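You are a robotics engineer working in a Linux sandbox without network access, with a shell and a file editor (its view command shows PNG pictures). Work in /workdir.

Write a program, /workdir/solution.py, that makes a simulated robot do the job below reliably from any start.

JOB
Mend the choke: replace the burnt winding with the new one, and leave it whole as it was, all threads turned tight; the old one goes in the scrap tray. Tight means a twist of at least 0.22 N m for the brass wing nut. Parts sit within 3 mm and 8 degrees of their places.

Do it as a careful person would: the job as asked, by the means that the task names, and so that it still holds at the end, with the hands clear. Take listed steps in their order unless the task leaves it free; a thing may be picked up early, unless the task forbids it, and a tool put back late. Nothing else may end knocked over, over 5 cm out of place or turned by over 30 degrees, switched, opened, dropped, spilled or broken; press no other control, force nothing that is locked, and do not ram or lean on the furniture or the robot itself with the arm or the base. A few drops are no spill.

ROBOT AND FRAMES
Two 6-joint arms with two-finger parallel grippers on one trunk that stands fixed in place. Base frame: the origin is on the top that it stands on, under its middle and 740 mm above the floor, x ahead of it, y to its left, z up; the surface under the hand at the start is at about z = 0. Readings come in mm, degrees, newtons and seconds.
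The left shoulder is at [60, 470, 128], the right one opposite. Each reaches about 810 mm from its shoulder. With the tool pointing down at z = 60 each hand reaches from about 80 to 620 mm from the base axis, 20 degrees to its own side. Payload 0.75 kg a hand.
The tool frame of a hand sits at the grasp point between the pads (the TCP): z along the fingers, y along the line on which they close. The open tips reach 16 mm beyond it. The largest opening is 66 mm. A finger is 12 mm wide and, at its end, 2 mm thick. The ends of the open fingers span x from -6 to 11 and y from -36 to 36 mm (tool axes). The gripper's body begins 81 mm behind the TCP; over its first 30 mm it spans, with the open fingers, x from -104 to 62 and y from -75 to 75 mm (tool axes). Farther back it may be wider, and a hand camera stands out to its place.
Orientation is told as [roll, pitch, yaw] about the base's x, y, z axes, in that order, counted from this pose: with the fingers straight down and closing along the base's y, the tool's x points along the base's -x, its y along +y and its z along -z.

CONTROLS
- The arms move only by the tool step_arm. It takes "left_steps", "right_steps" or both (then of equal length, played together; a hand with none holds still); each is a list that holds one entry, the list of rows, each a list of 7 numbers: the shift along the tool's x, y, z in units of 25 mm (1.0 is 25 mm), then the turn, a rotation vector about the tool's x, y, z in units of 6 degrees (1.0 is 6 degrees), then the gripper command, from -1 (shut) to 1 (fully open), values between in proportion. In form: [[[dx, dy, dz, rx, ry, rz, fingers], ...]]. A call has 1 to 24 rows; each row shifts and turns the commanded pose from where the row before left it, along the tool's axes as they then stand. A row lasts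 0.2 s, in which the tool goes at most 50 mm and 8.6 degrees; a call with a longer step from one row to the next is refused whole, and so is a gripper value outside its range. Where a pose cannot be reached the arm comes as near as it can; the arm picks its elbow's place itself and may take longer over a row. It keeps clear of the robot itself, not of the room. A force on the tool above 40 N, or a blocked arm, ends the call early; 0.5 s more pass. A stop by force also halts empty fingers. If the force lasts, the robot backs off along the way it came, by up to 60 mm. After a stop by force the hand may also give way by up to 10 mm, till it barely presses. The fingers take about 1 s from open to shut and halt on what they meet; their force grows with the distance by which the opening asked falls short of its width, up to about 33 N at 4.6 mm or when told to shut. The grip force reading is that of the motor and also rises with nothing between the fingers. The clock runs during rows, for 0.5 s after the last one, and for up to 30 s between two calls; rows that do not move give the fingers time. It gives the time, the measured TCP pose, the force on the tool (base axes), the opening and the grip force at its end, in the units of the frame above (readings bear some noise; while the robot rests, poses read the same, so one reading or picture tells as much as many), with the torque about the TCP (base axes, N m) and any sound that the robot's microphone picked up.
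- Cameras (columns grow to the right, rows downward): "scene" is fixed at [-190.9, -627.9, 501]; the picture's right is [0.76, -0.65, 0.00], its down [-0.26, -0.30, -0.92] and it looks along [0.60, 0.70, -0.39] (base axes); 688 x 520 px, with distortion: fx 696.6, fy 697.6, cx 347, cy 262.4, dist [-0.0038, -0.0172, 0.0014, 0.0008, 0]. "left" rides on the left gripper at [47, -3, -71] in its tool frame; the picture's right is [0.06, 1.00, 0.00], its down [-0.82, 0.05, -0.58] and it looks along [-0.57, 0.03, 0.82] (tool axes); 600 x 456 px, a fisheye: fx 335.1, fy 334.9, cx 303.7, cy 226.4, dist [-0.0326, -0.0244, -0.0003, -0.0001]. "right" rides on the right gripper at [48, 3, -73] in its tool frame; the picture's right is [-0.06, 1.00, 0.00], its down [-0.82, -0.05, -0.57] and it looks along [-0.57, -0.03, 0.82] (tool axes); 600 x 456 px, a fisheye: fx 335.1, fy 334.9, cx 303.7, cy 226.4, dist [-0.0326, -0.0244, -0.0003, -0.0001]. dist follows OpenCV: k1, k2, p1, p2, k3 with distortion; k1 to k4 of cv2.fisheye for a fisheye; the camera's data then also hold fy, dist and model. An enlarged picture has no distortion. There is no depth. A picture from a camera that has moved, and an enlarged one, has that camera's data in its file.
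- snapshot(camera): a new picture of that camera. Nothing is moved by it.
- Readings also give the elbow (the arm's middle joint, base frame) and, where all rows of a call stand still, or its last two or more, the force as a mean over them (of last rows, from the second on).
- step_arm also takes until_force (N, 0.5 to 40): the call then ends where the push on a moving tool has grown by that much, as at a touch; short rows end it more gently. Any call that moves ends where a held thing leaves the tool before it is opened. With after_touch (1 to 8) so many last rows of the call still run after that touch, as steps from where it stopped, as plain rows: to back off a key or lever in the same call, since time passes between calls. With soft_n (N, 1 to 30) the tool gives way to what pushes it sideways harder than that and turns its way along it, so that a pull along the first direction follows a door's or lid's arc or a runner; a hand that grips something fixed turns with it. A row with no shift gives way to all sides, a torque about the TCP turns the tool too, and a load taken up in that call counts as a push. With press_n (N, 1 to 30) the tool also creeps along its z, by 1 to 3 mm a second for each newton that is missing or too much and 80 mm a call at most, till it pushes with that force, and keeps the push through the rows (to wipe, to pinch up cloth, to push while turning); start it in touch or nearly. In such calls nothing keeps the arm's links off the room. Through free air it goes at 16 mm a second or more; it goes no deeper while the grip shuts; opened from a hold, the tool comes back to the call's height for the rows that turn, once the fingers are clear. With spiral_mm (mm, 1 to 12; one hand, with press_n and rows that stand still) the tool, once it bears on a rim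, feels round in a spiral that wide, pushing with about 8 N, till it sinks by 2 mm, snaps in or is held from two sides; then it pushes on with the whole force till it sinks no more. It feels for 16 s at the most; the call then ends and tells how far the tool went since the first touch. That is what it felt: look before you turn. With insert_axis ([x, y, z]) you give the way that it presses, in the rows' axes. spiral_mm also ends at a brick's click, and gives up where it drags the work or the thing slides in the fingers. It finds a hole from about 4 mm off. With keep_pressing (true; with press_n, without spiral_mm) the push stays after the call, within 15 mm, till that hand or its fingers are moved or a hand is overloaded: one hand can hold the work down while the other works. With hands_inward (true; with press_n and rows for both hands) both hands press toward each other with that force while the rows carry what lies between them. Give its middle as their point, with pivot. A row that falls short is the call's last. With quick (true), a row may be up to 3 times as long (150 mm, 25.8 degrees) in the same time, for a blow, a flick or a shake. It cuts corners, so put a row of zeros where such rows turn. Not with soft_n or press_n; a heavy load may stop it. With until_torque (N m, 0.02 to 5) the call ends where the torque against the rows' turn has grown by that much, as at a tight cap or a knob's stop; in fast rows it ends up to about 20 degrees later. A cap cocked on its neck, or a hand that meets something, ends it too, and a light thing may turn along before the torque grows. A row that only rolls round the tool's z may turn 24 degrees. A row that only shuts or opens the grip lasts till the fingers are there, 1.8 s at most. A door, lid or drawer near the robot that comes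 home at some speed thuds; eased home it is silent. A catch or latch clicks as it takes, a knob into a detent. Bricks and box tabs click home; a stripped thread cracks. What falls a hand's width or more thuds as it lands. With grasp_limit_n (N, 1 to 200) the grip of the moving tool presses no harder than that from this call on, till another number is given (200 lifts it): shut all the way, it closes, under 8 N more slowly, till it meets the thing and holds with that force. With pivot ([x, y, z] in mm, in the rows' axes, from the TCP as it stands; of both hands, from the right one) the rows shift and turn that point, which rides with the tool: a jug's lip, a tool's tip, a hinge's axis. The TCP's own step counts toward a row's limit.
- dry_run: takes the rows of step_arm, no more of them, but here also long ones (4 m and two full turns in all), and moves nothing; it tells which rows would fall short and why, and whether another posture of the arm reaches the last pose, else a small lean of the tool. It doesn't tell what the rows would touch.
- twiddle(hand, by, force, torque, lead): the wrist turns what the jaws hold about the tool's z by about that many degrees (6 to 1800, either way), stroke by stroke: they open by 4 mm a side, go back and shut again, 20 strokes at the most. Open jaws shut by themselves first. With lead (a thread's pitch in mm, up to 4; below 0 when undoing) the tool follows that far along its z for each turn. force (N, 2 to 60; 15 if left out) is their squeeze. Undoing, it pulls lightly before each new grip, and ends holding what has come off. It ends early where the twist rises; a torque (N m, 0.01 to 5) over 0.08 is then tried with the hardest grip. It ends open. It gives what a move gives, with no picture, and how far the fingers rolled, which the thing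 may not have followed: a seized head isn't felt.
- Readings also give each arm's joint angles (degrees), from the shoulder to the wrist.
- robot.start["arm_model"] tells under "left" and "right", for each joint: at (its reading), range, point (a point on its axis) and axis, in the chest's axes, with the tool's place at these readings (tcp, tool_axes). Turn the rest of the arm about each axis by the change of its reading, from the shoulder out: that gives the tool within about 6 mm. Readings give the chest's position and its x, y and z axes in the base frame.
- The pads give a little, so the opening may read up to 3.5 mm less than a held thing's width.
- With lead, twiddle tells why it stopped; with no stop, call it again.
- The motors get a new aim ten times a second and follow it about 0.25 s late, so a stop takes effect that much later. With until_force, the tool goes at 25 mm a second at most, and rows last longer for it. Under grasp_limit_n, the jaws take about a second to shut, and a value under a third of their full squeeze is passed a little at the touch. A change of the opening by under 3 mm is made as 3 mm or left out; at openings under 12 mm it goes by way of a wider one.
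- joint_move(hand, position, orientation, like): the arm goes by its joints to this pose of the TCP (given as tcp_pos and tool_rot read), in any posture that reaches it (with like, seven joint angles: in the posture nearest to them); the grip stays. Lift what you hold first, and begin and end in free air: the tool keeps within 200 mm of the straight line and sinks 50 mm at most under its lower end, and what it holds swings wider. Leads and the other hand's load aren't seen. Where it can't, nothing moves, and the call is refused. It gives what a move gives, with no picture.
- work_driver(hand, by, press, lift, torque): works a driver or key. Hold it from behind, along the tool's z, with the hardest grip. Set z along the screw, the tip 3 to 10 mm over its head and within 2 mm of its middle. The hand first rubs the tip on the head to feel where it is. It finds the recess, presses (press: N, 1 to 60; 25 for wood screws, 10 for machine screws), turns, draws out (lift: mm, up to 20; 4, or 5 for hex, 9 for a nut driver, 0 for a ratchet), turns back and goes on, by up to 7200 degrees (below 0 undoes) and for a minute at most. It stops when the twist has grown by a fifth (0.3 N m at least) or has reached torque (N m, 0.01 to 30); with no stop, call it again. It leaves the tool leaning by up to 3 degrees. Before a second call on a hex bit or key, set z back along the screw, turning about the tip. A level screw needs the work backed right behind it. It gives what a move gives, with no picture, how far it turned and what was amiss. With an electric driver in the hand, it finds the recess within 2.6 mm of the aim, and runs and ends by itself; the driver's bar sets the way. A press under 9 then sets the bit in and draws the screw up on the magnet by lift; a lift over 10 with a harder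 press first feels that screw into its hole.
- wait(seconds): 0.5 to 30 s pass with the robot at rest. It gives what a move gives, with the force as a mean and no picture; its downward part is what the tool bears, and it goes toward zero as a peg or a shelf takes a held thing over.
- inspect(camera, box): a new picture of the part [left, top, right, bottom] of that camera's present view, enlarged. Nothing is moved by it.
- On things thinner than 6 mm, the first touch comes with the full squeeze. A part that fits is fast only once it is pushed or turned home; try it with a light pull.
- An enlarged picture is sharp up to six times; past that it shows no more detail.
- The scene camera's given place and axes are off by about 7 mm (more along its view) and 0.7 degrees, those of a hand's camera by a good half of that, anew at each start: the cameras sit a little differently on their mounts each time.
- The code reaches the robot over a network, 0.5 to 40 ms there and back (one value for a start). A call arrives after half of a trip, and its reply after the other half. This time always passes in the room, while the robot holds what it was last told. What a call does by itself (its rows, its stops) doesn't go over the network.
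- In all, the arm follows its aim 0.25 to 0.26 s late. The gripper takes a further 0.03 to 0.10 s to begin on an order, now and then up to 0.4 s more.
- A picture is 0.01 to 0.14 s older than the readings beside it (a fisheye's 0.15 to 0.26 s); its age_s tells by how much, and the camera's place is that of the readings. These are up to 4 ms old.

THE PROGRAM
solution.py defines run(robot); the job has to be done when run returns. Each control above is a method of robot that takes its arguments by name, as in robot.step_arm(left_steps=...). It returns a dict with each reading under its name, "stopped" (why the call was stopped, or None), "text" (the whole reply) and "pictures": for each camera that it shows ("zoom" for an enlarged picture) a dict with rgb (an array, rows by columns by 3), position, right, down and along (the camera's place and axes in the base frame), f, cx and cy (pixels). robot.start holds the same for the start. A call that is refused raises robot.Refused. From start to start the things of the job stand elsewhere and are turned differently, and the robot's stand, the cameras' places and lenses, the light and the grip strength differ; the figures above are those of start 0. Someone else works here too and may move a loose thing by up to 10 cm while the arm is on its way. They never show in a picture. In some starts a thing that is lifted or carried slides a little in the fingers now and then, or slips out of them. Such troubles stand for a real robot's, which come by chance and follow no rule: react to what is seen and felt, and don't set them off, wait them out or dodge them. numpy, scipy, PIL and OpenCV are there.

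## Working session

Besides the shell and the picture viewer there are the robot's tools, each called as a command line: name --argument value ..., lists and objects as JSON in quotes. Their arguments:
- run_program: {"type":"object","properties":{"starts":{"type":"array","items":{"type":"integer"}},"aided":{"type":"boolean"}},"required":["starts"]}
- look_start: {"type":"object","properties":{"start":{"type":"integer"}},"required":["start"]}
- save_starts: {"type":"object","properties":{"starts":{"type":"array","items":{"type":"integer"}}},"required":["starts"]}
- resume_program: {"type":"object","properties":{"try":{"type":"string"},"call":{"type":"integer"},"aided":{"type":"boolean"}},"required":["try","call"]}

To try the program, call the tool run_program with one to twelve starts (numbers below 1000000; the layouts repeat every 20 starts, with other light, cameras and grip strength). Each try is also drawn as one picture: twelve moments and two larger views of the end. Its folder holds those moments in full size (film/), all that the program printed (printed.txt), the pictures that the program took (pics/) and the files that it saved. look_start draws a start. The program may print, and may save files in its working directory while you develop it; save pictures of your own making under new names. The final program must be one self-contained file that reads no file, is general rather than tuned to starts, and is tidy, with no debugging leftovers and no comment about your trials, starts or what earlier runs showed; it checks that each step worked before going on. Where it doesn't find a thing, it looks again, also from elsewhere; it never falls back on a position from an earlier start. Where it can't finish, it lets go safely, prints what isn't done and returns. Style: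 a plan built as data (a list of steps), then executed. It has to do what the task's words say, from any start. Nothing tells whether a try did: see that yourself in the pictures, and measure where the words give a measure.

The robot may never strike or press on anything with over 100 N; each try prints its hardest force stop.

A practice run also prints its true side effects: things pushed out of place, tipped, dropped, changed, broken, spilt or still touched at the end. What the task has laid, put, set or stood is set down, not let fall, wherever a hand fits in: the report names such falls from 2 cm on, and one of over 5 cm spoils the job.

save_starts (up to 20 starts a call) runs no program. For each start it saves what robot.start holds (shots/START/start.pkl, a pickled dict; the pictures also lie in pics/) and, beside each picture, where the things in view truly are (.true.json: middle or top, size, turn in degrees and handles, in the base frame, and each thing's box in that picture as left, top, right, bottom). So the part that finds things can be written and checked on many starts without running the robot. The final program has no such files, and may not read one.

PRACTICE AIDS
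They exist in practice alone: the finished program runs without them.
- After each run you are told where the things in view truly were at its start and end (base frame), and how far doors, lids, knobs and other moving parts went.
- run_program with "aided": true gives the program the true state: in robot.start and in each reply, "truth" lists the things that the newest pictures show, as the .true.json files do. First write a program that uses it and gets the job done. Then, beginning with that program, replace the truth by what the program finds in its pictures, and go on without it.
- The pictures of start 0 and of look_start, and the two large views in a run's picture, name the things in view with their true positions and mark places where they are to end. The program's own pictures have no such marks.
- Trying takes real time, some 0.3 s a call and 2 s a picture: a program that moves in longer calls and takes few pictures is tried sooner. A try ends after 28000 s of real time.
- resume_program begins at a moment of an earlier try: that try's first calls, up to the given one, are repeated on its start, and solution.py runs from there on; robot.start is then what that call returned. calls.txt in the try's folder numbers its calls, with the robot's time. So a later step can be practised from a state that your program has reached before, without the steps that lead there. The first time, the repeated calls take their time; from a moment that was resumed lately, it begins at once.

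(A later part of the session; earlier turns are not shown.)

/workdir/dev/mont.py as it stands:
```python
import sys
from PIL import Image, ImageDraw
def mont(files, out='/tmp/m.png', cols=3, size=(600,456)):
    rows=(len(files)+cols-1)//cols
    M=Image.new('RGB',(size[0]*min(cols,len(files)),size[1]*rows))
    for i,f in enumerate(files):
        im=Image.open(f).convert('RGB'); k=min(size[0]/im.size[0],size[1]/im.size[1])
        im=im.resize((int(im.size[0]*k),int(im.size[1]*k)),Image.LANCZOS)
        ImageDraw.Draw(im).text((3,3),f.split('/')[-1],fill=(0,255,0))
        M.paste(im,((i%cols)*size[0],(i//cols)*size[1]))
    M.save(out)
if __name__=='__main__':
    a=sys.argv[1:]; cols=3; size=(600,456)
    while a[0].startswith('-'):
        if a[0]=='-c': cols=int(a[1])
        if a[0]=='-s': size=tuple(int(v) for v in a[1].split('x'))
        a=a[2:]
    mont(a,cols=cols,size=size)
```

```bash
cd /workdir && ls runs/008_start3 | head -5 && grep -v -e '   drive' -e '  locate' runs/008_start3/log.txt | cut -c1-200 | head -150
```

```text
calls.txt
data.pkl
film
film.png
log.txt
{'name': 'winding', 'centre': [472.0, 128.0, 23.0], 'size': [46.0, 48.0, 46.0], 'yaw': 161.0, 'tilt': 0, 'foot_top_z': [0.0, 46.0]}
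mount 0.9604004704651166 [ 47.67   1.6  -73.96]
mount 0.952704599528573 [ 46.8   -1.18 -73.31]
STEP undo left nut call 18 t 29.6
  see left nut 0.79 142.06 [ 0.19 -0.37  0.52 -0.62  0.33  0.08] o001.jpg at [369.6 155.8 114.5] yaw -89.9 tilt 0.7
  see left nut 0.81 45.34 [-0.26  0.52 -0.05  0.2  -0.06 -0.28] o002.jpg at [370.1 156.1 114.5] yaw -90.2 tilt 0.5
  stroke -180.00 None 44.51 32.60 [ 0.05  0.3  -0.1 ] 115.22
  see left nut 0.80 59.11 [ 0.05 -0.88 -0.42 -0.16 -0.35  0.42] o003.jpg at [370.2 156.1 114.8] yaw 90.0 tilt 0.4
  stroke -180.00 None 43.79 32.60 [ 0.29  0.01 -0.08] 115.80
  see left nut 0.82 58.85 [-0.57  0.8  -0.34  0.11  0.26 -0.34] o004.jpg at [370.2 156.  115.5] yaw -91.3 tilt 0.1
  stroke -180.00 None 43.31 32.60 [-0.25 -0.18 -0.03] 116.32
  see left nut 0.79 59.53 [ 0.29 -0.76 -0.51  0.09 -0.37  0.  ] o005.jpg at [370.2 156.  115.8] yaw 88.2 tilt 0.3
  stroke -180.00 None 42.18 32.60 [-0.11 -0.32 -0.06] 116.81
  see left nut 0.82 58.51 [-0.26  0.59 -0.47  0.01  0.29 -0.24] o006.jpg at [370.3 156.  116.3] yaw -92.8 tilt 0.2
  stroke -180.00 None 41.73 32.60 [-0.14 -0.08 -0.02] 117.31
  see left nut 0.81 58.88 [ 0.   -0.98 -0.24 -0.22 -0.38 -0.52] o007.jpg at [370.1 156.1 117.1] yaw 86.4 tilt 0.3
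  stroke -180.00 None 40.90 32.60 [-0.28 -0.11 -0.04] 117.93
  see left nut 0.80 58.80 [-0.65  0.87 -0.43  0.02  0.4  -0.53] o008.jpg at [370.2 156.  117.5] yaw -94.2 tilt 0.1
  stroke -180.00 None 40.22 32.60 [-0.22 -0.2  -0.03] 118.48
  pull 0.14
  see left nut 0.79 58.92 [ 0.52 -0.97 -0.89 -0.33 -0.16 -0.31] o009.jpg at [369.7 156.  117.6] yaw 85.2 tilt 0.2
  stroke -180.00 None 40.00 32.60 [-0.09  0.19 -0.05] 118.45
  pull 0.32
  see left nut 0.80 58.02 [-0.23  0.93 -0.73  0.65 -0.11 -0.79] o010.jpg at [369.5 156.1 117.7] yaw -96.1 tilt 0.3
  stroke -180.00 None 39.10 32.60 [-0.32 -0.06 -0.05] 118.67
  pull 0.21
  see left nut 0.79 58.80 [ 0.68 -0.2   0.14 -0.26 -0.13 -0.06] o011.jpg at [370.  155.9 118.8] yaw 83.3 tilt 0.5
  stroke -180.00 None 38.52 32.60 [-0.14  0.07 -0.07] 119.70
  pull 0.09
  see left nut 0.82 58.27 [-0.8   1.19 -0.31  0.39 -0.07 -0.48] o012.jpg at [369.9 156.1 119.4] yaw -97.4 tilt 0.3
  stroke -180.00 None 37.91 32.60 [-0.11 -0.08 -0.03] 120.24
  pull 0.27
  see left nut 0.80 58.32 [ 0.35 -0.23 -0.26 -0.13 -0.18 -0.7 ] o013.jpg at [369.4 156.2 120. ] yaw 81.6 tilt 0.2
  stroke -180.00 None 37.21 32.60 [ 0.    0.19 -0.07] 120.90
  pull 0.16
  see left nut 0.81 58.42 [ 0.09  0.66 -0.41  1.02 -0.02 -0.9 ] o014.jpg at [368.9 156.4 120.5] yaw -99.9 tilt 0.4
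  stroke -180.00 None 36.40 32.60 [ 0.23  0.23 -0.01] 121.36
  pull 4.36
STEP park left nut call 98 t 165.5
move left nut left [325. 240.   0.] 80.10
  see left nut 0.77 140.84 [-0.26 -0.07  1.01 -0.35  1.18  0.75] o015.jpg at [369.9 156.5 131.8] yaw 78.7 tilt 1.9 held [-1.43  0.04  0.55 -0.14  1.01  0.52]
  see left nut 0.81 142.93 [-0.05 -0.    0.07 -0.08  0.2  -0.05] o016.jpg at [324.9 241.2  13.4] yaw 80.0 tilt 0.3 held [-1.44  0.05  0.63 -0.21  1.21  0.46]
  line up [-0.05  1.15 -0.65  0.24  0.18 -0.09]
  lowered -1.00 [-0.37  0.25  1.48 -0.07 -0.1   0.31]
  see left nut 0.76 142.46 [ 0.04  0.68  0.88  0.54 -0.15  0.21] o017.jpg at [324.1 240.3   2.5] yaw 80.6 tilt 0.4
STEP park left bush call 110 t 179.2
move left bush left [415. 225.   0.] -90.00
  see left bush 0.85 79.47 [ 0.07 -0.63  1.24  0.27  0.04  0.  ] o018.jpg at [369.4 155.9 106.2] yaw -90.0 tilt 0.3
  see left bush 0.84 77.93 [ 0.02 -0.02 -0.06  0.15 -0.03 -0.  ] o019.jpg at [369.4 155.9 106.2] yaw -90.0 tilt 0.4
  shut 14.70
  see left bush 0.82 56.93 [ 0.48  0.01  0.11 -0.2   0.13  0.  ] o020.jpg at [369.5 155.5 133.4] yaw -89.9 tilt 0.5 held [ 1.43  0.15  1.46 -0.42  0.35  0.09]
  see left bush 0.84 56.67 [ 0.01  0.01 -0.04  0.   -0.11  0.  ] o021.jpg at [414.5 224.3  12.5] yaw -90.2 tilt 0.2 held [ 1.42  0.15  1.51 -0.31  0.34  0.09]
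  line up [-0.48 -0.67 -1.51 -0.05  0.15 -0.18]
  lowered -1.00 [ 0.59  0.15  1.39  0.14 -0.08  0.24]
  see left bush 0.81 84.24 [ 0.12  0.49  0.38  0.41 -0.01 -0.  ] o022.jpg at [416.  224.7   1.9] yaw -89.8 tilt 0.5
STEP undo right nut call 139 t 215.5
  see right nut 0.78 143.97 [ 0.26 -0.89  0.97 -0.45  0.13  0.6 ] o023.jpg at [369.1 -16.3 115. ] yaw -89.4 tilt 0.5
  stroke -180.00 None -122.72 32.60 [-0.14  0.16 -0.07] 115.92
  see right nut 0.84 57.95 [-0.74 -0.12 -0.79  0.66 -0.07 -0.05] o024.jpg at [369.7 -16.1 115.1] yaw 90.4 tilt 0.5
  stroke -180.00 None -122.40 31.00 [-0.2  -0.03 -0.04] 116.08
  see right nut 0.83 60.41 [-0.37 -0.93 -0.76 -0.38  0.09  1.24] o025.jpg at [369.8 -16.  115.3] yaw -88.8 tilt 0.3
  stroke -180.00 None -123.22 32.60 [-0.5   0.14 -0.04] 115.95
  see right nut 0.82 58.42 [-0.16  0.41  0.21  0.76  0.16  1.31] o026.jpg at [369.8 -16.  116.2] yaw 92.1 tilt 0.3
  stroke -180.00 None -124.19 32.60 [ 0.07 -0.21 -0.04] 117.34
  see right nut 0.82 57.78 [-0.16 -1.15 -0.5  -0.32 -0.07  0.43] o027.jpg at [369.7 -16.1 116.8] yaw -87.8 tilt 0.2
  stroke -180.00 None -124.20 32.60 [-0.26  0.25 -0.05] 118.12
  pull 0.05
  see right nut 0.83 51.65 [ 0.05  1.06 -0.73  0.42  0.21  0.04] o028.jpg at [369.9 -16.  117.4] yaw 91.8 tilt 0.3
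  stroke -180.00 None -123.70 32.60 [-0.49  0.11 -0.05] 118.42
  pull 0.00
  see right nut 0.82 55.84 [-0.68 -0.59 -0.5  -0.19 -0.14  1.03] o029.jpg at [369.7 -16.1 117.9] yaw -87.6 tilt 0.4
  stroke -180.00 None -124.53 32.60 [-0.18  0.23 -0.03] 119.17
  pull 0.10
  see right nut 0.81 57.63 [-0.23  1.08 -0.8   0.46  0.02  0.31] o030.jpg at [369.9 -15.9 118.4] yaw 92.6 tilt 0.1
  stroke -180.00 None -124.18 32.60 [ 0.32 -0.12 -0.01] 119.59
  pull 0.04
  see right nut 0.82 58.17 [-0.36 -0.95 -0.72 -0.15  0.12 -0.39] o031.jpg at [369.9 -16.1 118.9] yaw -88.5 tilt 1.0
  stroke -180.00 None -123.40 32.60 [-0.25  0.22 -0.06] 120.09
  pull 0.10
  see right nut 0.82 53.81 [-0.42  0.73 -0.6   0.6   0.51  0.89] o032.jpg at [369.9 -15.7 119.5] yaw 91.9 tilt 0.7
  stroke -180.00 None -124.29 32.60 [-0.32  0.23 -0.01] 120.53
  pull 0.01
  see right nut 0.82 57.62 [-0.76 -0.35 -0.62 -0.24 -0.11 -0.71] o033.jpg at [369.8 -16.  119.9] yaw -88.9 tilt 0.9
  stroke -180.00 None -122.90 32.60 [-0.12  0.24 -0.07] 121.01
  pull 0.08
  see right nut 0.82 58.05 [ 0.83  1.47 -0.48  0.68  0.44  2.12] o034.jpg at [369.8 -15.8 120.5] yaw 92.8 tilt 0.2
  stroke -180.00 None -124.91 32.60 [-0.19  0.24 -0.04] 123.14
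  pull 6.55
STEP park right nut call 234 t 220.7
move right nut right [310. -90.   0.] -87.40
  see right nut 0.80 137.60 [-1.06 -0.55  2.21  0.06  0.25 -1.71] o035.jpg at [369.6 -16.1 132.3] yaw -85.8 tilt 0.4 held [-0.24  0.    2.75  0.01  0.19 -1.72]
  see right nut 0.79 139.69 [-0.05 -0.    0.1  -0.11  0.04  0.01] o036.jpg at [312.5 -90.7  16.7] yaw -87.4 tilt 0.4 held [-0.29  0.02  2.85 -0.1   0.23 -1.71]
  line up [ 2.52 -0.72  2.74  0.27 -0.26  0.01]
  lowered -1.00 [ 1.45  1.05  0.01  0.14  0.07 -0.03]
  see right nut 0.77 141.98 [ 0.27  0.53  0.5   0.23 -0.   -0.03] o037.jpg at [312.1 -89.4   0.5] yaw -87.4 tilt 0.2
STEP park right bush call 249 t 220.7
move right bush right [460. -60.   0.] -90.00
  see right bush 0.83 80.54 [-0.11 -0.74  1.42  0.27  0.    0.  ] o038.jpg at [369.3 -15.9 106.4] yaw -90.0 tilt 0.3
  see right bush 0.83 77.17 [0.06 0.01 0.08 0.13 0.05 0.  ] o039.jpg at [369.3 -15.9 106.5] yaw -90.0 tilt 0.4
  see right bush 0.82 78.14 [-0.07 -0.05 -0.16  0.1  -0.05  0.  ] o040.jpg at [369.2 -15.9 106.3] yaw -90.0 tilt 0.5
  shut 14.70
  see right bush 0.84 54.73 [-0.11 -0.21  0.45 -0.25 -0.02  0.  ] o041.jpg at [369.3 -15.7 132. ] yaw -89.8 tilt 0.4 held [0.37 0.02 0.88 0.06 0.32 0.04]
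  see right bush 0.81 54.56 [-0.01 -0.01  0.07  0.02 -0.08 -0.  ] o042.jpg at [460.7 -59.1  16.3] yaw -90.3 tilt 0.2 held [0.39 0.03 0.81 0.14 0.31 0.04]
  line up [ 0.74  0.92  2.32  0.17 -0.17 -0.29]
  lowered -1.00 [ 1.12  1.39  1.86  0.29 -0.28  0.18]
  see right bush 0.83 84.63 [-0.14  0.26 -0.39  0.22 -0.22  0.  ] o043.jpg at [461.4 -58.5   2.1] yaw -89.8 tilt 0.5
STEP park bar call 280 t 220.7
move bar left [250. 180.   0.] -90.00
  see bar 0.92 199.51 [-0.15  0.01 -0.08  0.03 -0.01 -0.02] o044.jpg at [370.   70.2  95.9] yaw -90.0 tilt 0.0
  see bar 0.92 195.50 [-0.12 -0.01  0.03  0.03  0.   -0.  ] o045.jpg at [370.   70.3  96. ] yaw -90.0 tilt 0.1
  see bar 0.90 204.30 [-0.01 -0.02  0.02  0.04 -0.04 -0.  ] o046.jpg at [370.   70.3  96. ] yaw -90.0 tilt 0.1
  shut 19.50
  see bar 0.89 196.32 [ 0.06 -0.26  0.26 -0.01 -0.12 -0.05] o047.jpg at [369.3  71.3 131.8] yaw -90.0 tilt 0.2 held [ 0.56 -0.02  0.61  0.03  0.    0.06]
  see bar 0.86 196.27 [-0.08 -0.01  0.03  0.01  0.03 -0.01] o048.jpg at [250.8 179.3  18.1] yaw -89.9 tilt 0.8 held [ 0.49 -0.03  0.63  0.04  0.03  0.05]
  line up [ 0.84 -0.72  4.13 -0.55 -0.52  0.15]
  lowered -1.00 [-0.36 -0.54 -0.16 -0.15 -0.03 -0.09]
  see bar 0.90 198.76 [0.02 0.12 0.28 0.02 0.05 0.16] o049.jpg at [249.9 179.3   0. ] yaw -89.9 tilt 0.2
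STEP park yoke call 310 t 472.9
move yoke left [490. 270.   0.] -90.00
  see yoke 0.86 180.89 [-0.15  0.03  0.11  0.1   0.05 -0.01] o050.jpg at [370.   70.1  74.1] yaw -90.0 tilt 0.1
  see yoke 0.90 181.89 [ 0.13  0.08 -0.33  0.05 -0.1  -0.03] o051.jpg at [370.1  70.   73.8] yaw -90.0 tilt 0.2
  shut 23.70
  see yoke 0.91 180.58 [ 0.21 -0.4  -0.33 -0.12  0.01 -0.06] o052.jpg at [369.6  70.2  80.3] yaw -90.0 tilt 0.5 held [ 0.16  0.05  0.75 -0.2   0.17 -0.07]
  see yoke 0.91 181.16 [ 0.11 -0.02 -0.    0.15 -0.08  0.01] o053.jpg at [490.9 267.6  17.3] yaw -90.1 tilt 0.5 held [ 0.25 -0.01  0.75 -0.05  0.1  -0.07]
  line up [ 0.9  -2.36  3.31 -0.47  0.03 -0.15]
  lowered -1.00 [-0.33 -0.24  0.45 -0.13 -0.05 -0.24]
  see yoke 0.89 180.58 [ 0.04  0.35 -0.08  0.11  0.03 -0.03] o054.jpg at [490.1 269.9   0.2] yaw -90.2 tilt 0.2
STEP scrap burnt winding call 339 t 510.5
move burnt winding left [250.  15.   0.] -90.00
  see burnt winding 0.83 345.54 [-0.05  0.06  0.02  0.04 -0.04  0.01] o055.jpg at [370.1  70.1  26. ] yaw -90.0 tilt 0.1
  see burnt winding 0.81 362.76 [ 0.01 -0.01  0.01  0.    0.03 -0.  ] o056.jpg at [370.  70.  26.] yaw -90.0 tilt 0.0
  shut 45.40
  see burnt winding 0.73 390.05 [ 0.08 -0.33  0.17 -0.08  0.02 -0.19] o057.jpg at [368.7  71.2  79.4] yaw -89.5 tilt 0.2 held [ 0.43  0.    0.32 -0.09  0.11 -0.11]
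  see burnt winding 0.76 388.54 [-0.02  0.    0.01 -0.01 -0.02 -0.06] o058.jpg at [252.4  17.3  12.6] yaw -89.9 tilt 0.2 held [ 0.4   0.01  0.33 -0.1   0.09 -0.17]
  line up [ 2.45  2.34 -1.44  0.2  -0.12  0.15]
  lowered -1.00 [-0.76  0.07 -0.92  0.09  0.13 -0.21]
  see burnt winding 0.80 397.07 [ 0.73 -0.3  -0.45  0.11  0.07 -0.02] o059.jpg at [249.5  14.4  -1.3] yaw -90.2 tilt 0.2
move burnt winding right [ 430. -200.    4.] -90.00
  see burnt winding 0.74 413.27 [-0.22 -1.63  1.65  0.07 -0.38 -0.26] o060.jpg at [247.9  14.7   0.4] yaw -90.5 tilt 0.3
  see burnt winding 0.75 400.38 [0.18 0.03 0.03 0.06 0.08 0.01] o061.jpg at [247.9  14.5   0.4] yaw -90.5 tilt 0.2
  see burnt winding 0.71 421.56 [ 0.08  0.3  -0.44  0.06  0.16  0.1 ] o062.jpg at [248.2  14.4  -0. ] yaw -90.4 tilt 0.3
  shut 45.10
  see burnt winding 0.70 393.57 [ 0.54  0.32 -0.22 -0.05  0.41  0.06] o063.jpg at [246.9  12.   13.9] yaw -90.5 tilt 0.6 held [-0.18  0.07 -1.56 -0.07  0.17  0.1 ]
  see burnt winding 0.72 391.02 [ 0.02 -0.01 -0.03 -0.03 -0.04  0.05] o064.jpg at [ 429.5 -195.1   18.4] yaw -89.9 tilt 0.6 held [-0.19  0.08 -1.59 -0.1   0.13  0.14]
  line up [-0.5   4.89  0.42  0.53  0.31  0.14]
  lowered 3.00 [ 0.84 -0.49  0.11 -0.02 -0.05  0.01]
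  see burnt winding 0.77 402.59 [-0.36 -0.2  -0.8  -0.06  0.05 -0.01] o065.jpg at [ 430.7 -200.2    3.3] yaw -90.0 tilt 0.0
STEP seat new winding call 400 t 552.0
move new winding left [370.  70.  26.] -90.00
  see new winding 0.78 395.48 [-6.83 -0.06  3.69 -0.31  0.38 -2.27] o066.jpg at [478.5 125.8   3.7] yaw 158.7 tilt 0.5
```

View /workdir/runs/008_start3/film.png

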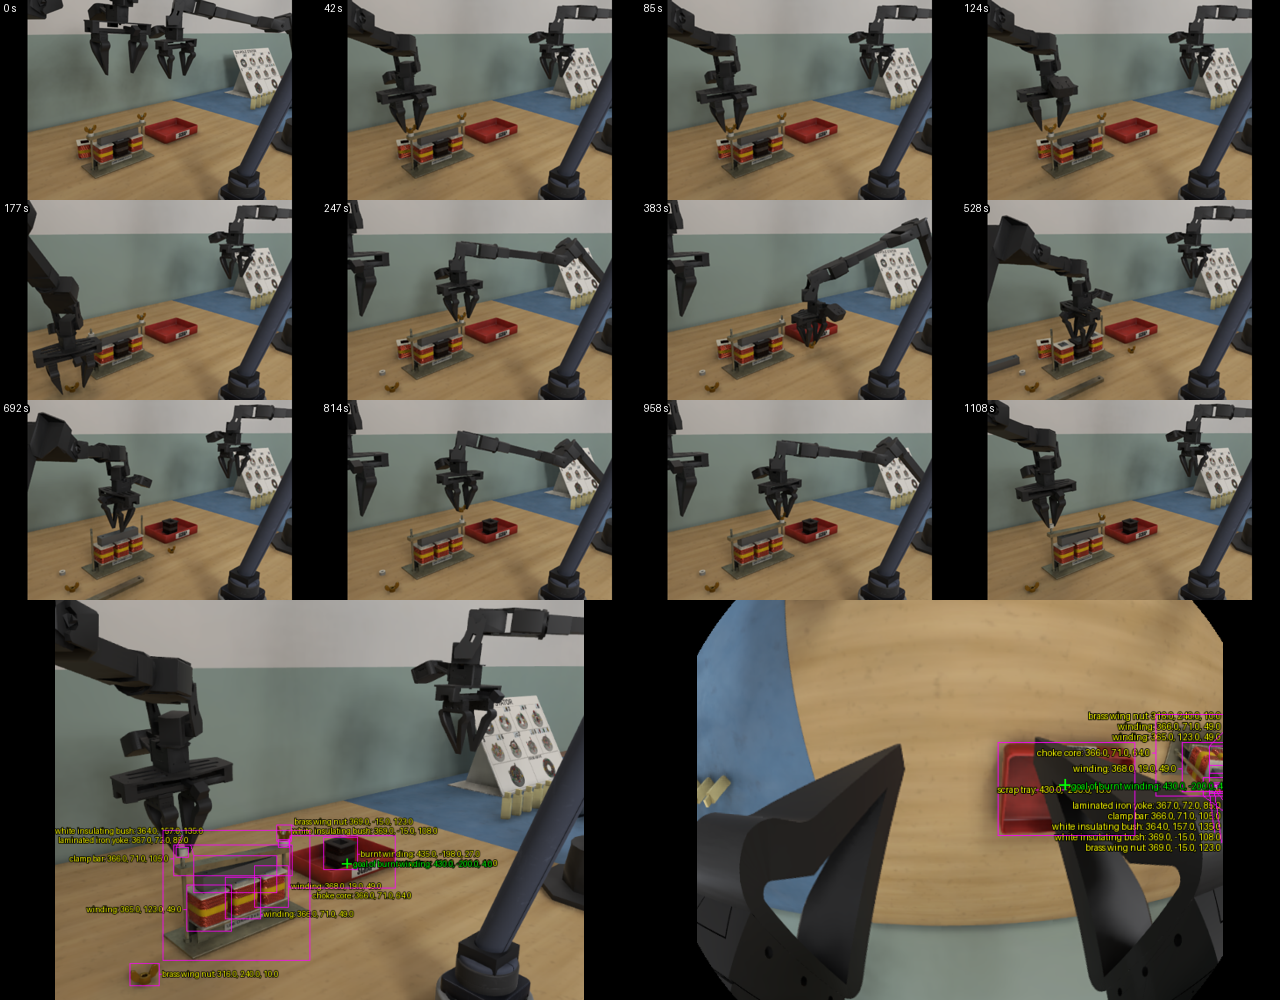

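```bash
cd /workdir && grep -v -e '   drive' -e '  locate' runs/008_start3/log.txt | cut -c1-250 | sed -n '150,330p'; ls -la --time-style=full-iso runs/008_start3/log.txt runs/008_start3/solution.py
```

```text
  see new winding 0.78 395.48 [-6.83 -0.06  3.69 -0.31  0.38 -2.27] o066.jpg at [478.5 125.8   3.7] yaw 158.7 tilt 0.5
  see new winding 0.79 398.65 [ 0.09 -0.05  0.19 -0.07  0.16 -0.01] o067.jpg at [478.4 125.9   3.9] yaw 158.7 tilt 0.7
  see new winding 0.79 427.12 [-0.16 -0.15  0.03  0.04 -0.11  0.14] o068.jpg at [478.6 126.    3.9] yaw 158.9 tilt 0.5
  shut 44.80
  see new winding 0.79 391.65 [ 0.07  0.18  0.27 -0.04  0.02 -0.03] o069.jpg at [479.5 126.6  15.4] yaw 158.9 tilt 0.7 held [-0.3   0.01 -1.81 -0.08  0.04 -0.13]
  see new winding 0.73 391.78 [0.02 0.04 0.03 0.01 0.05 0.01] o070.jpg at [368.8  68.8  76.5] yaw -89.9 tilt 0.3 held [-0.25  0.04 -1.78 -0.06  0.09 -0.12]
  line up [-1.24 -1.22 -2.54  0.02  0.25  0.1 ]
  see new winding 0.73 390.90 [ 0.02  0.   -0.01 -0.04 -0.04  0.  ] o071.jpg at [370.1  69.8  79. ] yaw -89.9 tilt 0.1 held [-0.26  0.06 -1.79 -0.1   0.05 -0.11]
  line up [ 0.11 -0.23 -0.01  0.06  0.09  0.11]
  lowered 68.00 [-0.21  0.24 42.48 -0.15  0.05  0.05]
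  lowered 25.00 [-0.1   0.68  0.25 -0.18 -0.12 -0.33]
  see new winding 0.81 344.10 [ 0.57 -0.18 -0.01 -0.1   0.13  0.04] o072.jpg at [369.9  69.9  26.1] yaw -90.3 tilt 0.1
STEP seat yoke call 437 t 647.9
move yoke left [370.  70.  74.] -90.00
  see yoke 0.90 182.53 [-0.92 -1.41  2.37  0.18  0.07  0.19] o073.jpg at [488.7 270.8   2.5] yaw -90.0 tilt 0.4
  see yoke 0.89 181.72 [ 0.    0.18 -0.21  0.1   0.03  0.02] o074.jpg at [488.9 270.8   2.3] yaw -90.0 tilt 0.5
  shut 23.70
  see yoke 0.91 182.16 [ 0.03 -0.07 -0.2  -0.13  0.13  0.02] o075.jpg at [490.  270.4  18.3] yaw -90.0 tilt 0.8 held [-0.08 -0.    0.28 -0.06  0.02 -0.07]
  see yoke 0.90 182.81 [ 0.04  0.01  0.03 -0.11 -0.08 -0.01] o076.jpg at [370.5  70.9  83.6] yaw -90.1 tilt 0.3 held [-0.06  0.04  0.31 -0.17 -0.06 -0.07]
  line up [ 0.52  0.91  4.6  -0.24 -0.17 -0.1 ]
  see yoke 0.90 182.78 [-0.    0.   -0.01 -0.02  0.04 -0.  ] o077.jpg at [370.   70.3  78.4] yaw -90.1 tilt 0.2 held [-0.05  0.05  0.3  -0.19 -0.02 -0.07]
  line up [-0.04  0.35 -0.56  0.17  0.11 -0.12]
  lowered 74.00 [ 0.65  0.54 -0.01  0.17  0.07  0.14]
  lowered 73.00 [ 0.77  0.45 -0.13  0.12 -0.05  0.12]
  see yoke 0.83 182.16 [ 0.16 -0.26  0.15  0.14 -0.18  0.06] o078.jpg at [370.4  70.4  74. ] yaw -89.9 tilt 0.2
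STEP seat bar call 470 t 691.8
move bar left [370.  70.  96.] -90.00
  see bar 0.89 198.55 [ 1.06 -0.23  0.36  0.01  0.15  0.02] o079.jpg at [249.6 178.2   0.4] yaw -89.9 tilt 0.1
  see bar 0.90 199.70 [ 0.24 -0.04  0.2  -0.02  0.19  0.04] o080.jpg at [249.6 178.    0.6] yaw -89.9 tilt 0.2
  see bar 0.90 207.01 [ 0.02  0.1  -0.19 -0.   -0.1  -0.05] o081.jpg at [249.7 178.    0.4] yaw -89.9 tilt 0.1
  shut 19.50
  see bar 0.87 195.69 [-0.02 -0.16 -0.02  0.04  0.05 -0.04] o082.jpg at [250.2 177.3  14.6] yaw -89.9 tilt 0.1 held [-0.11 -0.   -0.95 -0.17 -0.22 -0.14]
  see bar 0.89 192.19 [ 0.12  0.    1.34 -0.05 -0.01 -0.03] o083.jpg at [369.   68.7 131.9] yaw -90.1 tilt 0.3 held [ 0.01  0.01  0.39 -0.22 -0.23 -0.17]
  line up [-0.99 -1.32 -0.08 -0.16 -0.25 -0.06]
  see bar 0.88 194.16 [ 0.08  0.01  0.04 -0.02 -0.06 -0.  ] o084.jpg at [370.2  69.6 131.8] yaw -89.9 tilt 0.2 held [ 0.08  0.02  0.44 -0.24 -0.29 -0.17]
  line up [ 0.16 -0.39 -0.16 -0.19 -0.15  0.06]
  see bar 0.88 195.18 [ 0.02 -0.    0.01 -0.01 -0.01 -0.  ] o085.jpg at [370.2  69.6 131.8] yaw -89.9 tilt 0.3 held [ 0.1   0.02  0.45 -0.25 -0.3  -0.18]
  line up [ 0.24 -0.44 -0.18 -0.2  -0.18  0.07]
  see bar 0.87 196.99 [ 0.01  0.    0.01 -0.01 -0.01 -0.  ] o086.jpg at [370.2  70.1 132.3] yaw -90.0 tilt 0.2 held [ 0.1   0.02  0.46 -0.26 -0.31 -0.18]
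  line up [ 0.16  0.06  0.32  0.14 -0.15  0.02]
  lowered 121.00 [-0.13  0.5  25.61  0.12 -0.02 -0.  ]
  lowered 95.00 [-0.43 -0.04  0.93  0.13 -0.14 -0.12]
  see bar 0.85 195.85 [ 0.25 -0.23  0.23 -0.01  0.46  0.04] o087.jpg at [369.6  70.   97.1] yaw -90.0 tilt 0.8
STEP seat right bush call 512 t 737.8
move right bush right [370. -16. 105.] -90.00
  see right bush 0.83 84.83 [-3.5  -0.25  0.3   0.01 -0.02 -0.  ] o088.jpg at [461.1 -55.    2.4] yaw -89.8 tilt 0.5
  see right bush 0.86 83.01 [ 0.59 -0.45 -1.65 -0.1   0.04  0.  ] o089.jpg at [460.7 -55.6   0.8] yaw -89.8 tilt 0.4
  see right bush 0.83 87.57 [-0.08  0.02 -0.62 -0.03 -0.05 -0.  ] o090.jpg at [460.7 -55.5   0.1] yaw -89.8 tilt 0.4
  shut 14.70
  see right bush 0.84 54.69 [-0.42  0.02  0.06 -0.15 -0.04 -0.  ] o091.jpg at [460.1 -55.8  10.9] yaw -89.9 tilt 0.2 held [-0.11  0.02  0.87  0.02  0.17 -0.16]
  see right bush 0.85 54.65 [-0.01 -0.   -0.05 -0.13  0.09  0.  ] o092.jpg at [371.5 -17.  133.8] yaw -90.0 tilt 0.1 held [-0.11  0.03  0.92 -0.06  0.3  -0.16]
  line up [ 1.46 -0.96  1.8   0.    0.05  0.01]
  see right bush 0.84 54.65 [ 0.02 -0.01  0.02 -0.   -0.14  0.  ] o093.jpg at [370.  -15.9 132.1] yaw -90.4 tilt 0.2 held [-0.1   0.01  0.9   0.08  0.3  -0.16]
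  line up [ 0.01  0.14  0.1  -0.06 -0.18 -0.37]
  lowered 121.00 [ 0.02  0.34 18.97  0.37 -0.14  0.17]
  lowered 104.00 [-1.07  0.15  3.51  0.34 -0.3  -0.02]
  see right bush 0.84 54.64 [ 0.   -0.01  0.   -0.13  0.02  0.  ] o094.jpg at [369.5 -15.7 132.1] yaw -90.1 tilt 0.1 held [-0.08  0.01  0.9   0.06  0.43 -0.16]
  line up [-0.51  0.32  0.07 -0.01  0.12 -0.11]
  see right bush 0.86 54.64 [ 0.    0.01 -0.01  0.02 -0.05  0.  ] o095.jpg at [369.9 -16.2 131.9] yaw -90.1 tilt 0.1 held [-0.09  0.01  0.91  0.11  0.42 -0.16]
  line up [-0.11 -0.19 -0.06 -0.09 -0.06 -0.13]
  lowered 121.00 [-0.81 -0.3  18.92  0.24 -0.17  0.16]
  lowered 104.00 [-0.63  0.32  2.41  0.15 -0.05  0.1 ]
  see right bush 0.80 77.12 [ 0.28  0.15 -1.74  0.42 -0.01  0.  ] o096.jpg at [368.9 -16.4 107.2] yaw -89.9 tilt 0.4
STEP seat right nut call 556 t 744.1
move right nut right [370. -16. 114.] -90.00
  see right nut 0.70 139.93 [ 0.51 -1.65  1.24 -0.65 -0.13 -0.1 ] o097.jpg at [310.4 -90.    1.8] yaw -87.5 tilt 0.5
  see right nut 0.78 156.03 [-0.81  0.34 -0.2  -0.    0.07 -0.06] o098.jpg at [310.7 -89.2   1.6] yaw -87.6 tilt 0.5
  shut 32.60
  see right nut 0.81 139.70 [-0.82 -0.1   0.75 -0.03  0.08 -0.09] o099.jpg at [312.8 -88.6  15.5] yaw -87.4 tilt 0.5 held [ 0.    0.03  1.85 -0.17  0.22 -0.12]
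  see right nut 0.81 140.42 [-0.06 -0.01  0.12  0.    0.03  0.03] o100.jpg at [371.7 -16.2 138.7] yaw -90.2 tilt 0.7 held [-0.05  0.02  1.97 -0.16  0.25 -0.1 ]
  line up [ 1.66 -0.16  6.72  0.66 -0.25 -0.2 ]
  see right nut 0.81 143.22 [ 0.03  0.02 -0.07  0.15 -0.18  0.04] o101.jpg at [368.9 -15.4 131.7] yaw -89.7 tilt 0.2 held [-0.06  0.01  1.91 -0.01  0.07 -0.06]
  line up [-1.08  0.56 -0.3  -0.18 -0.01  0.3 ]
  see right nut 0.81 140.33 [-0.06 -0.02  0.09 -0.03  0.03  0.04] o102.jpg at [370.4 -15.8 131.9] yaw -90.0 tilt 0.0 held [-0.11 -0.    2.   -0.04  0.1  -0.03]
  line up [ 0.36  0.2  -0.07  0.03 -0.01 -0.01]
  lowered 121.00 [ 0.12  0.13 -0.24  0.07  0.08  0.1 ]
  lowered 119.50 [ 0.2   0.48  2.04  0.18 -0.08  0.15]
  see right nut 0.80 136.69 [-0.1  -0.43 -1.41 -0.38 -0.01 -0.02] o103.jpg at [369.4 -15.8 121.3] yaw -89.9 tilt 0.4
STEP tighten right nut call 596 t 744.1
  see right nut 0.79 138.40 [-0.08  0.09 -0.39 -0.23  0.04 -0.  ] o104.jpg at [369.5 -15.7 121. ] yaw -89.9 tilt 0.7
  see right nut 0.81 42.28 [ 0.31  0.64  0.14  0.35 -0.04 -0.09] o105.jpg at [370.1 -16.1 121.1] yaw -90.0 tilt 0.3
  stroke 180.00 None 57.40 32.60 [ 0.38 -0.1   0.02] 120.21
  see right nut 0.85 55.13 [ 0.29 -0.89  0.72  0.05 -0.    0.33] o106.jpg at [370.1 -16.1 120.9] yaw 90.3 tilt 0.1
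  stroke 180.00 None 56.71 32.60 [-0.33  0.06  0.08] 119.82
  see right nut 0.85 55.16 [-0.77  0.44  0.8   0.27 -0.26  1.03] o107.jpg at [370.1 -16.2 120.6] yaw -88.1 tilt 0.2
  stroke 180.00 None 55.43 32.60 [-0.21  0.04  0.05] 119.63
  see right nut 0.84 57.53 [ 0.09 -0.51  0.08 -0.09  0.44 -0.22] o108.jpg at [370.1 -16.  119.7] yaw 91.9 tilt 0.3
  stroke 180.00 None 55.02 32.60 [-0.11 -0.16  0.05] 118.35
  see right nut 0.85 57.95 [ 0.85  0.24  1.22  0.16 -0.38  0.97] o109.jpg at [370.3 -16.  119.6] yaw -86.5 tilt 0.4
  stroke 180.00 None 53.83 32.60 [-0.24 -0.01  0.05] 118.78
  see right nut 0.86 57.83 [ 0.11 -0.86  0.13 -0.34  0.19  0.05] o110.jpg at [370.3 -16.  118.9] yaw 94.0 tilt 0.1
  stroke 180.00 None 53.31 32.60 [ 0.14 -0.2   0.01] 118.14
  see right nut 0.84 57.15 [-0.05  1.03 -0.05  0.17 -0.29 -0.03] o111.jpg at [370.2 -15.9 118.1] yaw -85.3 tilt 0.0
  stroke 180.00 None 52.69 32.60 [-0.21 -0.02  0.06] 117.23
  see right nut 0.84 56.35 [-0.35 -0.91  0.17 -0.15  0.28 -0.08] o112.jpg at [370.2 -16.  117.4] yaw 95.1 tilt 0.1
  stroke 180.00 None 52.19 32.60 [ 0.2  -0.24  0.05] 116.49
  see right nut 0.84 59.11 [ 0.31  0.47  0.45  0.35 -0.13  0.03] o113.jpg at [370.2 -15.9 116.9] yaw -84.6 tilt 0.2
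  stroke 180.00 None 51.78 32.60 [-0.22 -0.06  0.07] 116.33
  see right nut 0.85 58.47 [-0.04 -0.88 -0.23 -0.45  0.25  0.05] o114.jpg at [370.1 -15.9 116.1] yaw 95.8 tilt 0.0
  stroke 180.00 None 51.63 32.60 [0.23 0.07 0.07] 114.16
  see right nut 0.84 55.08 [-0.18  0.81  1.16  0.25  0.04  0.96] o115.jpg at [370.  -16.  115.3] yaw -83.3 tilt 0.0
  stroke 180.00 None 50.51 32.60 [ 0.34 -0.03  0.06] 113.60
  see right nut 0.84 54.29 [-0.36 -0.47  0.81 -0.53  0.13  0.17] o116.jpg at [369.8 -16.1 114.4] yaw 97.4 tilt 0.0
  stroke 180.00 None 50.13 32.60 [0.02 0.2  0.1 ] 113.39
  see right nut 0.83 53.21 [ 0.54 -0.22  0.18  0.78 -0.16  0.27] o117.jpg at [369.6 -16.  113.6] yaw -82.2 tilt 0.0
  stroke 180.00 None 49.41 32.60 [ 0.14 -0.25  0.01] 112.66
  see right nut 0.81 48.39 [ 0.46  1.6  -2.1  -0.94  0.14  1.13] o118.jpg at [368.3 -16.2 110.6] yaw 99.3 tilt 0.0
  stroke 180.00 None 47.89 32.60 [-0.01  0.23  0.06] 108.71
  see right nut 0.43 44.84 [ 1.33 -1.9   3.35  1.   -0.16 -3.31] o119.jpg at [368.6 -16.9 112.1] yaw -83.7 tilt 0.0
  !! 686 step_arm stopped in row 4 (right hand): the torque grew by the amount asked; the commanded pose is now the measured one | t: 1002.0 right joints allow a turn about the tool's z of: [270.0, -80.0] stopped in row 4 (right hand): the torque gre
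  stroke 180.00 stopped in row 4 (right hand): the torque grew by the amount asked; the commanded pose is now the measured one -94.10 32.60 [ 0.19 -0.11 -0.14] 111.79
  stroke 5 None -90.10 32.60 [-0.07  0.13  0.05] 111.78
  stroke 5 None -85.50 32.60 [-0.09  0.18  0.06] 111.74
  stroke 5 None -80.50 32.60 [-0.23  0.26  0.16] 111.64
  stroke 5 None -75.78 32.60 [-0.4   0.14  0.12] 111.60
  stroke 5 None -70.51 32.60 [-0.12  0.2   0.12] 111.60
  stroke 5 None -65.51 32.60 [-0.25  0.31  0.16] 111.58
  stroke 5 None -60.70 32.60 [-0.26  0.28  0.1 ] 111.59
  stroke 5 None -55.47 32.60 [-0.02 -0.21  0.07] 111.58
  stroke 5 None -50.40 32.60 [-0.04  0.2   0.14] 111.58
  stroke 5 None -45.60 32.60 [-0.11  0.22  0.12] 111.48
  stroke 5 None -40.49 32.60 [ 0.26 -0.04  0.1 ] 111.51
  stroke 5 None -35.80 32.60 [-0.32 -0.02  0.1 ] 111.38
  stroke 5 None -30.29 32.60 [0.01 0.08 0.02] 111.42
  stroke 5 None -25.49 32.60 [-0.17  0.27  0.16] 111.41
  see right nut 0.27 103.97 [-1.3   1.46  0.85  0.11  0.81  2.35] o120.jpg at [370.7 -16.7 112.3] yaw 175.5 tilt 0.0
STEP seat left bush call 704 t 744.1
move left bush left [370. 156. 105.] -90.00
  see left bush 0.79 87.91 [-0.99 -0.38  0.04  0.01 -0.06 -0.  ] o121.jpg at [415.6 225.7   1.9] yaw -89.8 tilt 0.5
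  see left bush 0.82 84.55 [ 0.09 -0.01 -0.09  0.04 -0.04 -0.  ] o122.jpg at [415.6 225.6   1.8] yaw -89.8 tilt 0.5
  see left bush 0.81 86.27 [-0.21  0.    0.07 -0.01  0.03  0.  ] o123.jpg at [415.6 225.8   1.9] yaw -89.8 tilt 0.5
  shut 14.70
  see left bush 0.81 54.09 [-0.06  0.19  0.07 -0.13 -0.12  0.  ] o124.jpg at [415.5 225.6  16.7] yaw -89.7 tilt 0.7 held [-0.35  0.03  0.14  0.06  0.05 -0.07]
  see left bush 0.86 54.35 [-0.01 -0.04  0.01 -0.12  0.16  0.  ] o125.jpg at [369.8 157.4 132.6] yaw -90.1 tilt 0.4 held [-0.31  0.04  0.12 -0.1   0.17 -0.07]
  line up [-0.18  1.4   0.59  0.43 -0.03 -0.06]
  see left bush 0.86 54.11 [-0.01  0.05 -0.06  0.12  0.07 -0.  ] o126.jpg at [369.6 155.9 131.9] yaw -89.9 tilt 0.0 held [-0.36  0.05  0.19 -0.17  0.05 -0.07]
  line up [-0.4  -0.1  -0.1  -0.04  0.    0.09]
  lowered 121.00 [-0.08 -0.64 22.53 -0.49 -0.39  0.01]
  see left bush 0.85 54.33 [ 0.   -0.08  0.07 -0.32  0.04  0.  ] o127.jpg at [371.  155.5 131.9] yaw -89.9 tilt 0.2 held [-0.28  0.05  0.11 -0.21  0.36 -0.07]
  line up [ 1.01 -0.5  -0.05 -0.09  0.18  0.06]
  see left bush 0.85 54.06 [-0.    0.03 -0.02  0.03  0.01  0.  ] o128.jpg at [370.8 155.9 132.1] yaw -90.0 tilt 0.3 held [-0.31  0.05  0.14 -0.21  0.34 -0.07]
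  line up [ 0.79 -0.1   0.07 -0.1  -0.24  0.02]
  see left bush 0.86 54.31 [ 0.01 -0.01 -0.01 -0.01 -0.03  0.  ] o129.jpg at [369.7 156.  132.3] yaw -90.0 tilt 0.1 held [-0.3   0.05  0.14 -0.18  0.35 -0.07]
  line up [-0.32 -0.04  0.35  0.01  0.06  0.04]
  lowered 121.00 [-0.46  0.21 16.02 -0.02  0.01  0.03]
  lowered 104.00 [ 0.53 -0.54 10.24 -0.73 -0.78 -0.04]
  see left bush 0.87 56.66 [-0.34 -0.16  0.57 -0.28  3.54  0.  ] o130.jpg at [370.3 156.1 133.8] yaw -90.0 tilt 3.3 held [-0.15  0.39 -0.43 -3.72  0.63 -0.06]
  line up [0.33 0.08 1.82 3.25 0.19 0.04]
  see left bush 0.87 56.99 [-0.04 -0.05  0.08 -0.08  0.18  0.  ] o131.jpg at [369.7 155.9 131.6] yaw -90.0 tilt 0.3 held [-0.1   0.42 -0.51 -3.9   0.71 -0.06]
  line up [-0.28 -0.14 -0.41  0.18  0.2  -0.  ]
  lowered 121.00 [-0.13 -0.55 16.77  0.12  0.36 -0.12]
  lowered 104.00 [ 0.1  -0.95 10.16 -0.77 -0.56 -0.04]
  see left bush 0.87 57.07 [ 0.1  -0.61  0.76 -3.27 -1.47 -0.  ] o132.jpg at [369.8 155.3 133.4] yaw -90.0 tilt 3.5 held [ 0.5   0.27 -1.27 -2.43  3.99 -0.18]
  line up [-0.22 -0.67  1.42 -1.63  3.11 -0.03]
  see left bush 0.85 56.72 [ 0.02 -0.02  0.03 -0.06 -0.16 -0.  ] o133.jpg at [370.4 155.9 132.9] yaw -89.7 tilt 0.3 held [ 0.52  0.25 -1.3  -2.27  4.04 -0.19]
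  line up [ 0.38 -0.11  0.94 -0.31 -0.02  0.26]
  lowered 121.00 [ 0.8  -0.61 22.19 -0.03 -0.42 -0.01]
Traceback (most recent call last):
  File "solution.py", line 1107, in run
    getattr(job,step)(job.parts[name])
    ~~~~~~~~~~~~~~~~~^^^^^^^^^^^^^^^^^
  File "solution.py", line 966, in seat
    self.move(part, [self.choke @ part.seat @ pose(yaw=yaw) for yaw in (0, 180)], True)
    ~~~~~~~~~^^^^^^^^^^^^^^^^^^^^^^^^^^^^^^^^^^^^^^^^^^^^^^^^^^^^^^^^^^^^^^^^^^^^^^^^^^
  File "solution.py", line 954, in move
    self.put(part, T, seated)
    ~~~~~~~~^^^^^^^^^^^^^^^^^
  File "solution.py", line 922, in put
    raise Again(f'the {part.name} does not go in')
<run_path>.Again: the left bush does not go in

-rw-r--r-- 1 agent agent 108594 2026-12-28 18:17:40.519372507 +0000 runs/008_start3/log.txt
-rw-r--r-- 1 agent agent  53042 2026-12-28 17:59:29.136074828 +0000 runs/008_start3/solution.py
```

```bash
cd /workdir && python3 dev/mont.py -c 2 -s 1000x500 runs/008_start3/o{054,071,078,086,087,093,096,102}.jpg; grep -A22 'o086' runs/008_start3/log.txt | cut -c1-260 | head -12;  grep -A12 'o093' runs/008_start3/log.txt | cut -c1-260
```

```text
  see bar 0.87 196.99 [ 0.01  0.    0.01 -0.01 -0.01 -0.  ] o086.jpg at [370.2  70.1 132.3] yaw -90.0 tilt 0.2 held [ 0.1   0.02  0.46 -0.26 -0.31 -0.18]
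  line up [ 0.16  0.06  0.32  0.14 -0.15  0.02]
   drive l t=731 mv [ -0.2  -0.1 -11.3] miss [-0.16  0.46  0.58  0.12 -0.01 -0.01] dq [ 0.02 -0.04 -0.04 -0.09  0.17  0.02] bias [ 0.27 -0.48  0.36 -0.17 -0.18  0.32] band [0.18 1.1  0.38 0.07 0.12 0.13] F [-7.1, 8.3, -7.4] 
  lowered 121.00 [-0.13  0.5  25.61  0.12 -0.02 -0.  ]
   drive l t=734 mv [  0.   -0.6 -26.6] miss [-0.48 -0.07  1.89  0.14 -0.13 -0.14] dq [ 0.12 -0.08 -0.23 -0.19  0.34  0.03] bias [ 0.27 -0.48  0.36 -0.17 -0.18  0.32] band [0.18 1.1  0.38 0.07 0.12 0.13] F [1.5, -1.1, -1.7] 
  lowered 95.00 [-0.43 -0.04  0.93  0.13 -0.14 -0.12]
   drive l t=738 mv [ 0.3  0.3 17.4] miss [ 0.68  0.05 -2.22  0.35  0.01  0.03] dq [ 0.02  0.35 -0.18 -0.21  0.1   0.07] bias [ 0.27 -0.57  0.41 -0.12 -0.2   0.32] band [0.18 1.11 0.38 0.07 0.11 0.13] F [5.1, -5.4, 1.7] 
  locate 0.79 187.18 [ 0.09 -0.06  0.13  0.22 -0.14  0.11]
  see bar 0.85 195.85 [ 0.25 -0.23  0.23 -0.01  0.46  0.04] o087.jpg at [369.6  70.   97.1] yaw -90.0 tilt 0.8
STEP seat right bush call 512 t 737.8
move right bush right [370. -16. 105.] -90.00
   drive l t=744 mv [-118.9  256.2  107.8] miss [-1.16  1.42  2.   -0.34 -0.62  0.1 ] dq [-0.06 -0.79  0.23 -0.07 -0.15  0.02] bias [ 0.29 -0.28  0.32 -0.09 -0.15  0.31] band [0.18 1.11 0.38 0.07 0.11 0.13] F [-0.4, 0.6, 1.2] 
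  see right bush 0.84 54.65 [ 0.02 -0.01  0.02 -0.   -0.14  0.  ] o093.jpg at [370.  -15.9 132.1] yaw -90.4 tilt 0.2 held [-0.1   0.01  0.9   0.08  0.3  -0.16]
  line up [ 0.01  0.14  0.1  -0.06 -0.18 -0.37]
   drive r t=772 mv [ -0.   -0.1 -11.1] miss [-0.04  0.22  2.97  0.38 -0.14  0.17] dq [-0.02 -0.32  0.01  0.11 -0.08 -0.18] bias [-0.07 -0.9   0.59  0.02 -0.32 -0.12] band [0.12 1.19 0.11 0.16 0.09 0.16] F [3.7, 6.1, 2.2] 
  lowered 121.00 [ 0.02  0.34 18.97  0.37 -0.14  0.17]
   drive r t=774 mv [ -0.1  -0.2 -20. ] miss [-1.18 -0.02  4.48  0.34 -0.3  -0.03] dq [ 0.11 -0.71  0.44 -0.04 -0.19  0.13] bias [-0.07 -0.9   0.59  0.02 -0.32 -0.12] band [0.12 1.19 0.11 0.16 0.09 0.16] F [2.3, 3.9, 1.5] 
  lowered 104.00 [-1.07  0.15  3.51  0.34 -0.3  -0.02]
   drive r t=777 mv [ 1.4 -0.  23.6] miss [-0.61 -0.02  3.75  0.34 -0.1   0.22] dq [ 0.01 -0.38 -0.02  0.12  0.07 -0.19] bias [-0.07 -0.9   0.59  0.02 -0.32 -0.12] band [0.12 1.19 0.11 0.16 0.09 0.16] F [-9.7, -11.8, -5.9] 
   drive r t=778 mv [ 0.6  0.  -3.8] miss [-0.11  0.45  0.66 -0.02  0.02 -0.06] dq [ 0.03  0.25 -0.6   0.01  0.37  0.12] bias [-0.07 -0.9   0.59  0.02 -0.32 -0.12] band [0.12 1.19 0.11 0.16 0.09 0.16] F [-1.4, -1.6, -2.6] 
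  locate 0.78 320.48 [0.49 0.12 0.74 0.05 0.11 0.06]
  see right bush 0.84 54.64 [ 0.   -0.01  0.   -0.13  0.02  0.  ] o094.jpg at [369.5 -15.7 132.1] yaw -90.1 tilt 0.1 held [-0.08  0.01  0.9   0.06  0.43 -0.16]
  line up [-0.51  0.32  0.07 -0.01  0.12 -0.11]
   drive r t=780 mv [ 0.5 -0.3 -0.1] miss [-0.79 -0.1  -3.09 -0.23  0.26  0.29] dq [ 0.03  0.05  0.52  0.07 -0.22 -0.25] bias [-0.07 -0.92  0.35 -0.03 -0.23 -0.  ] band [0.12 1.19 0.1  0.16 0.08 0.11] F [-4.5, -6.3, -3.9] 
   drive r t=781 mv [0.8 0.1 3.1] miss [ 0.01  0.13 -1.13 -0.04  0.01 -0.14] dq [ 0.01  0.    0.21 -0.02 -0.19  0.14] bias [-0.07 -0.92  0.26 -0.02 -0.15 -0.05] band [0.12 1.19 0.14 0.16 0.12 0.09] F [9.8, 14.7, 5.8] 
```

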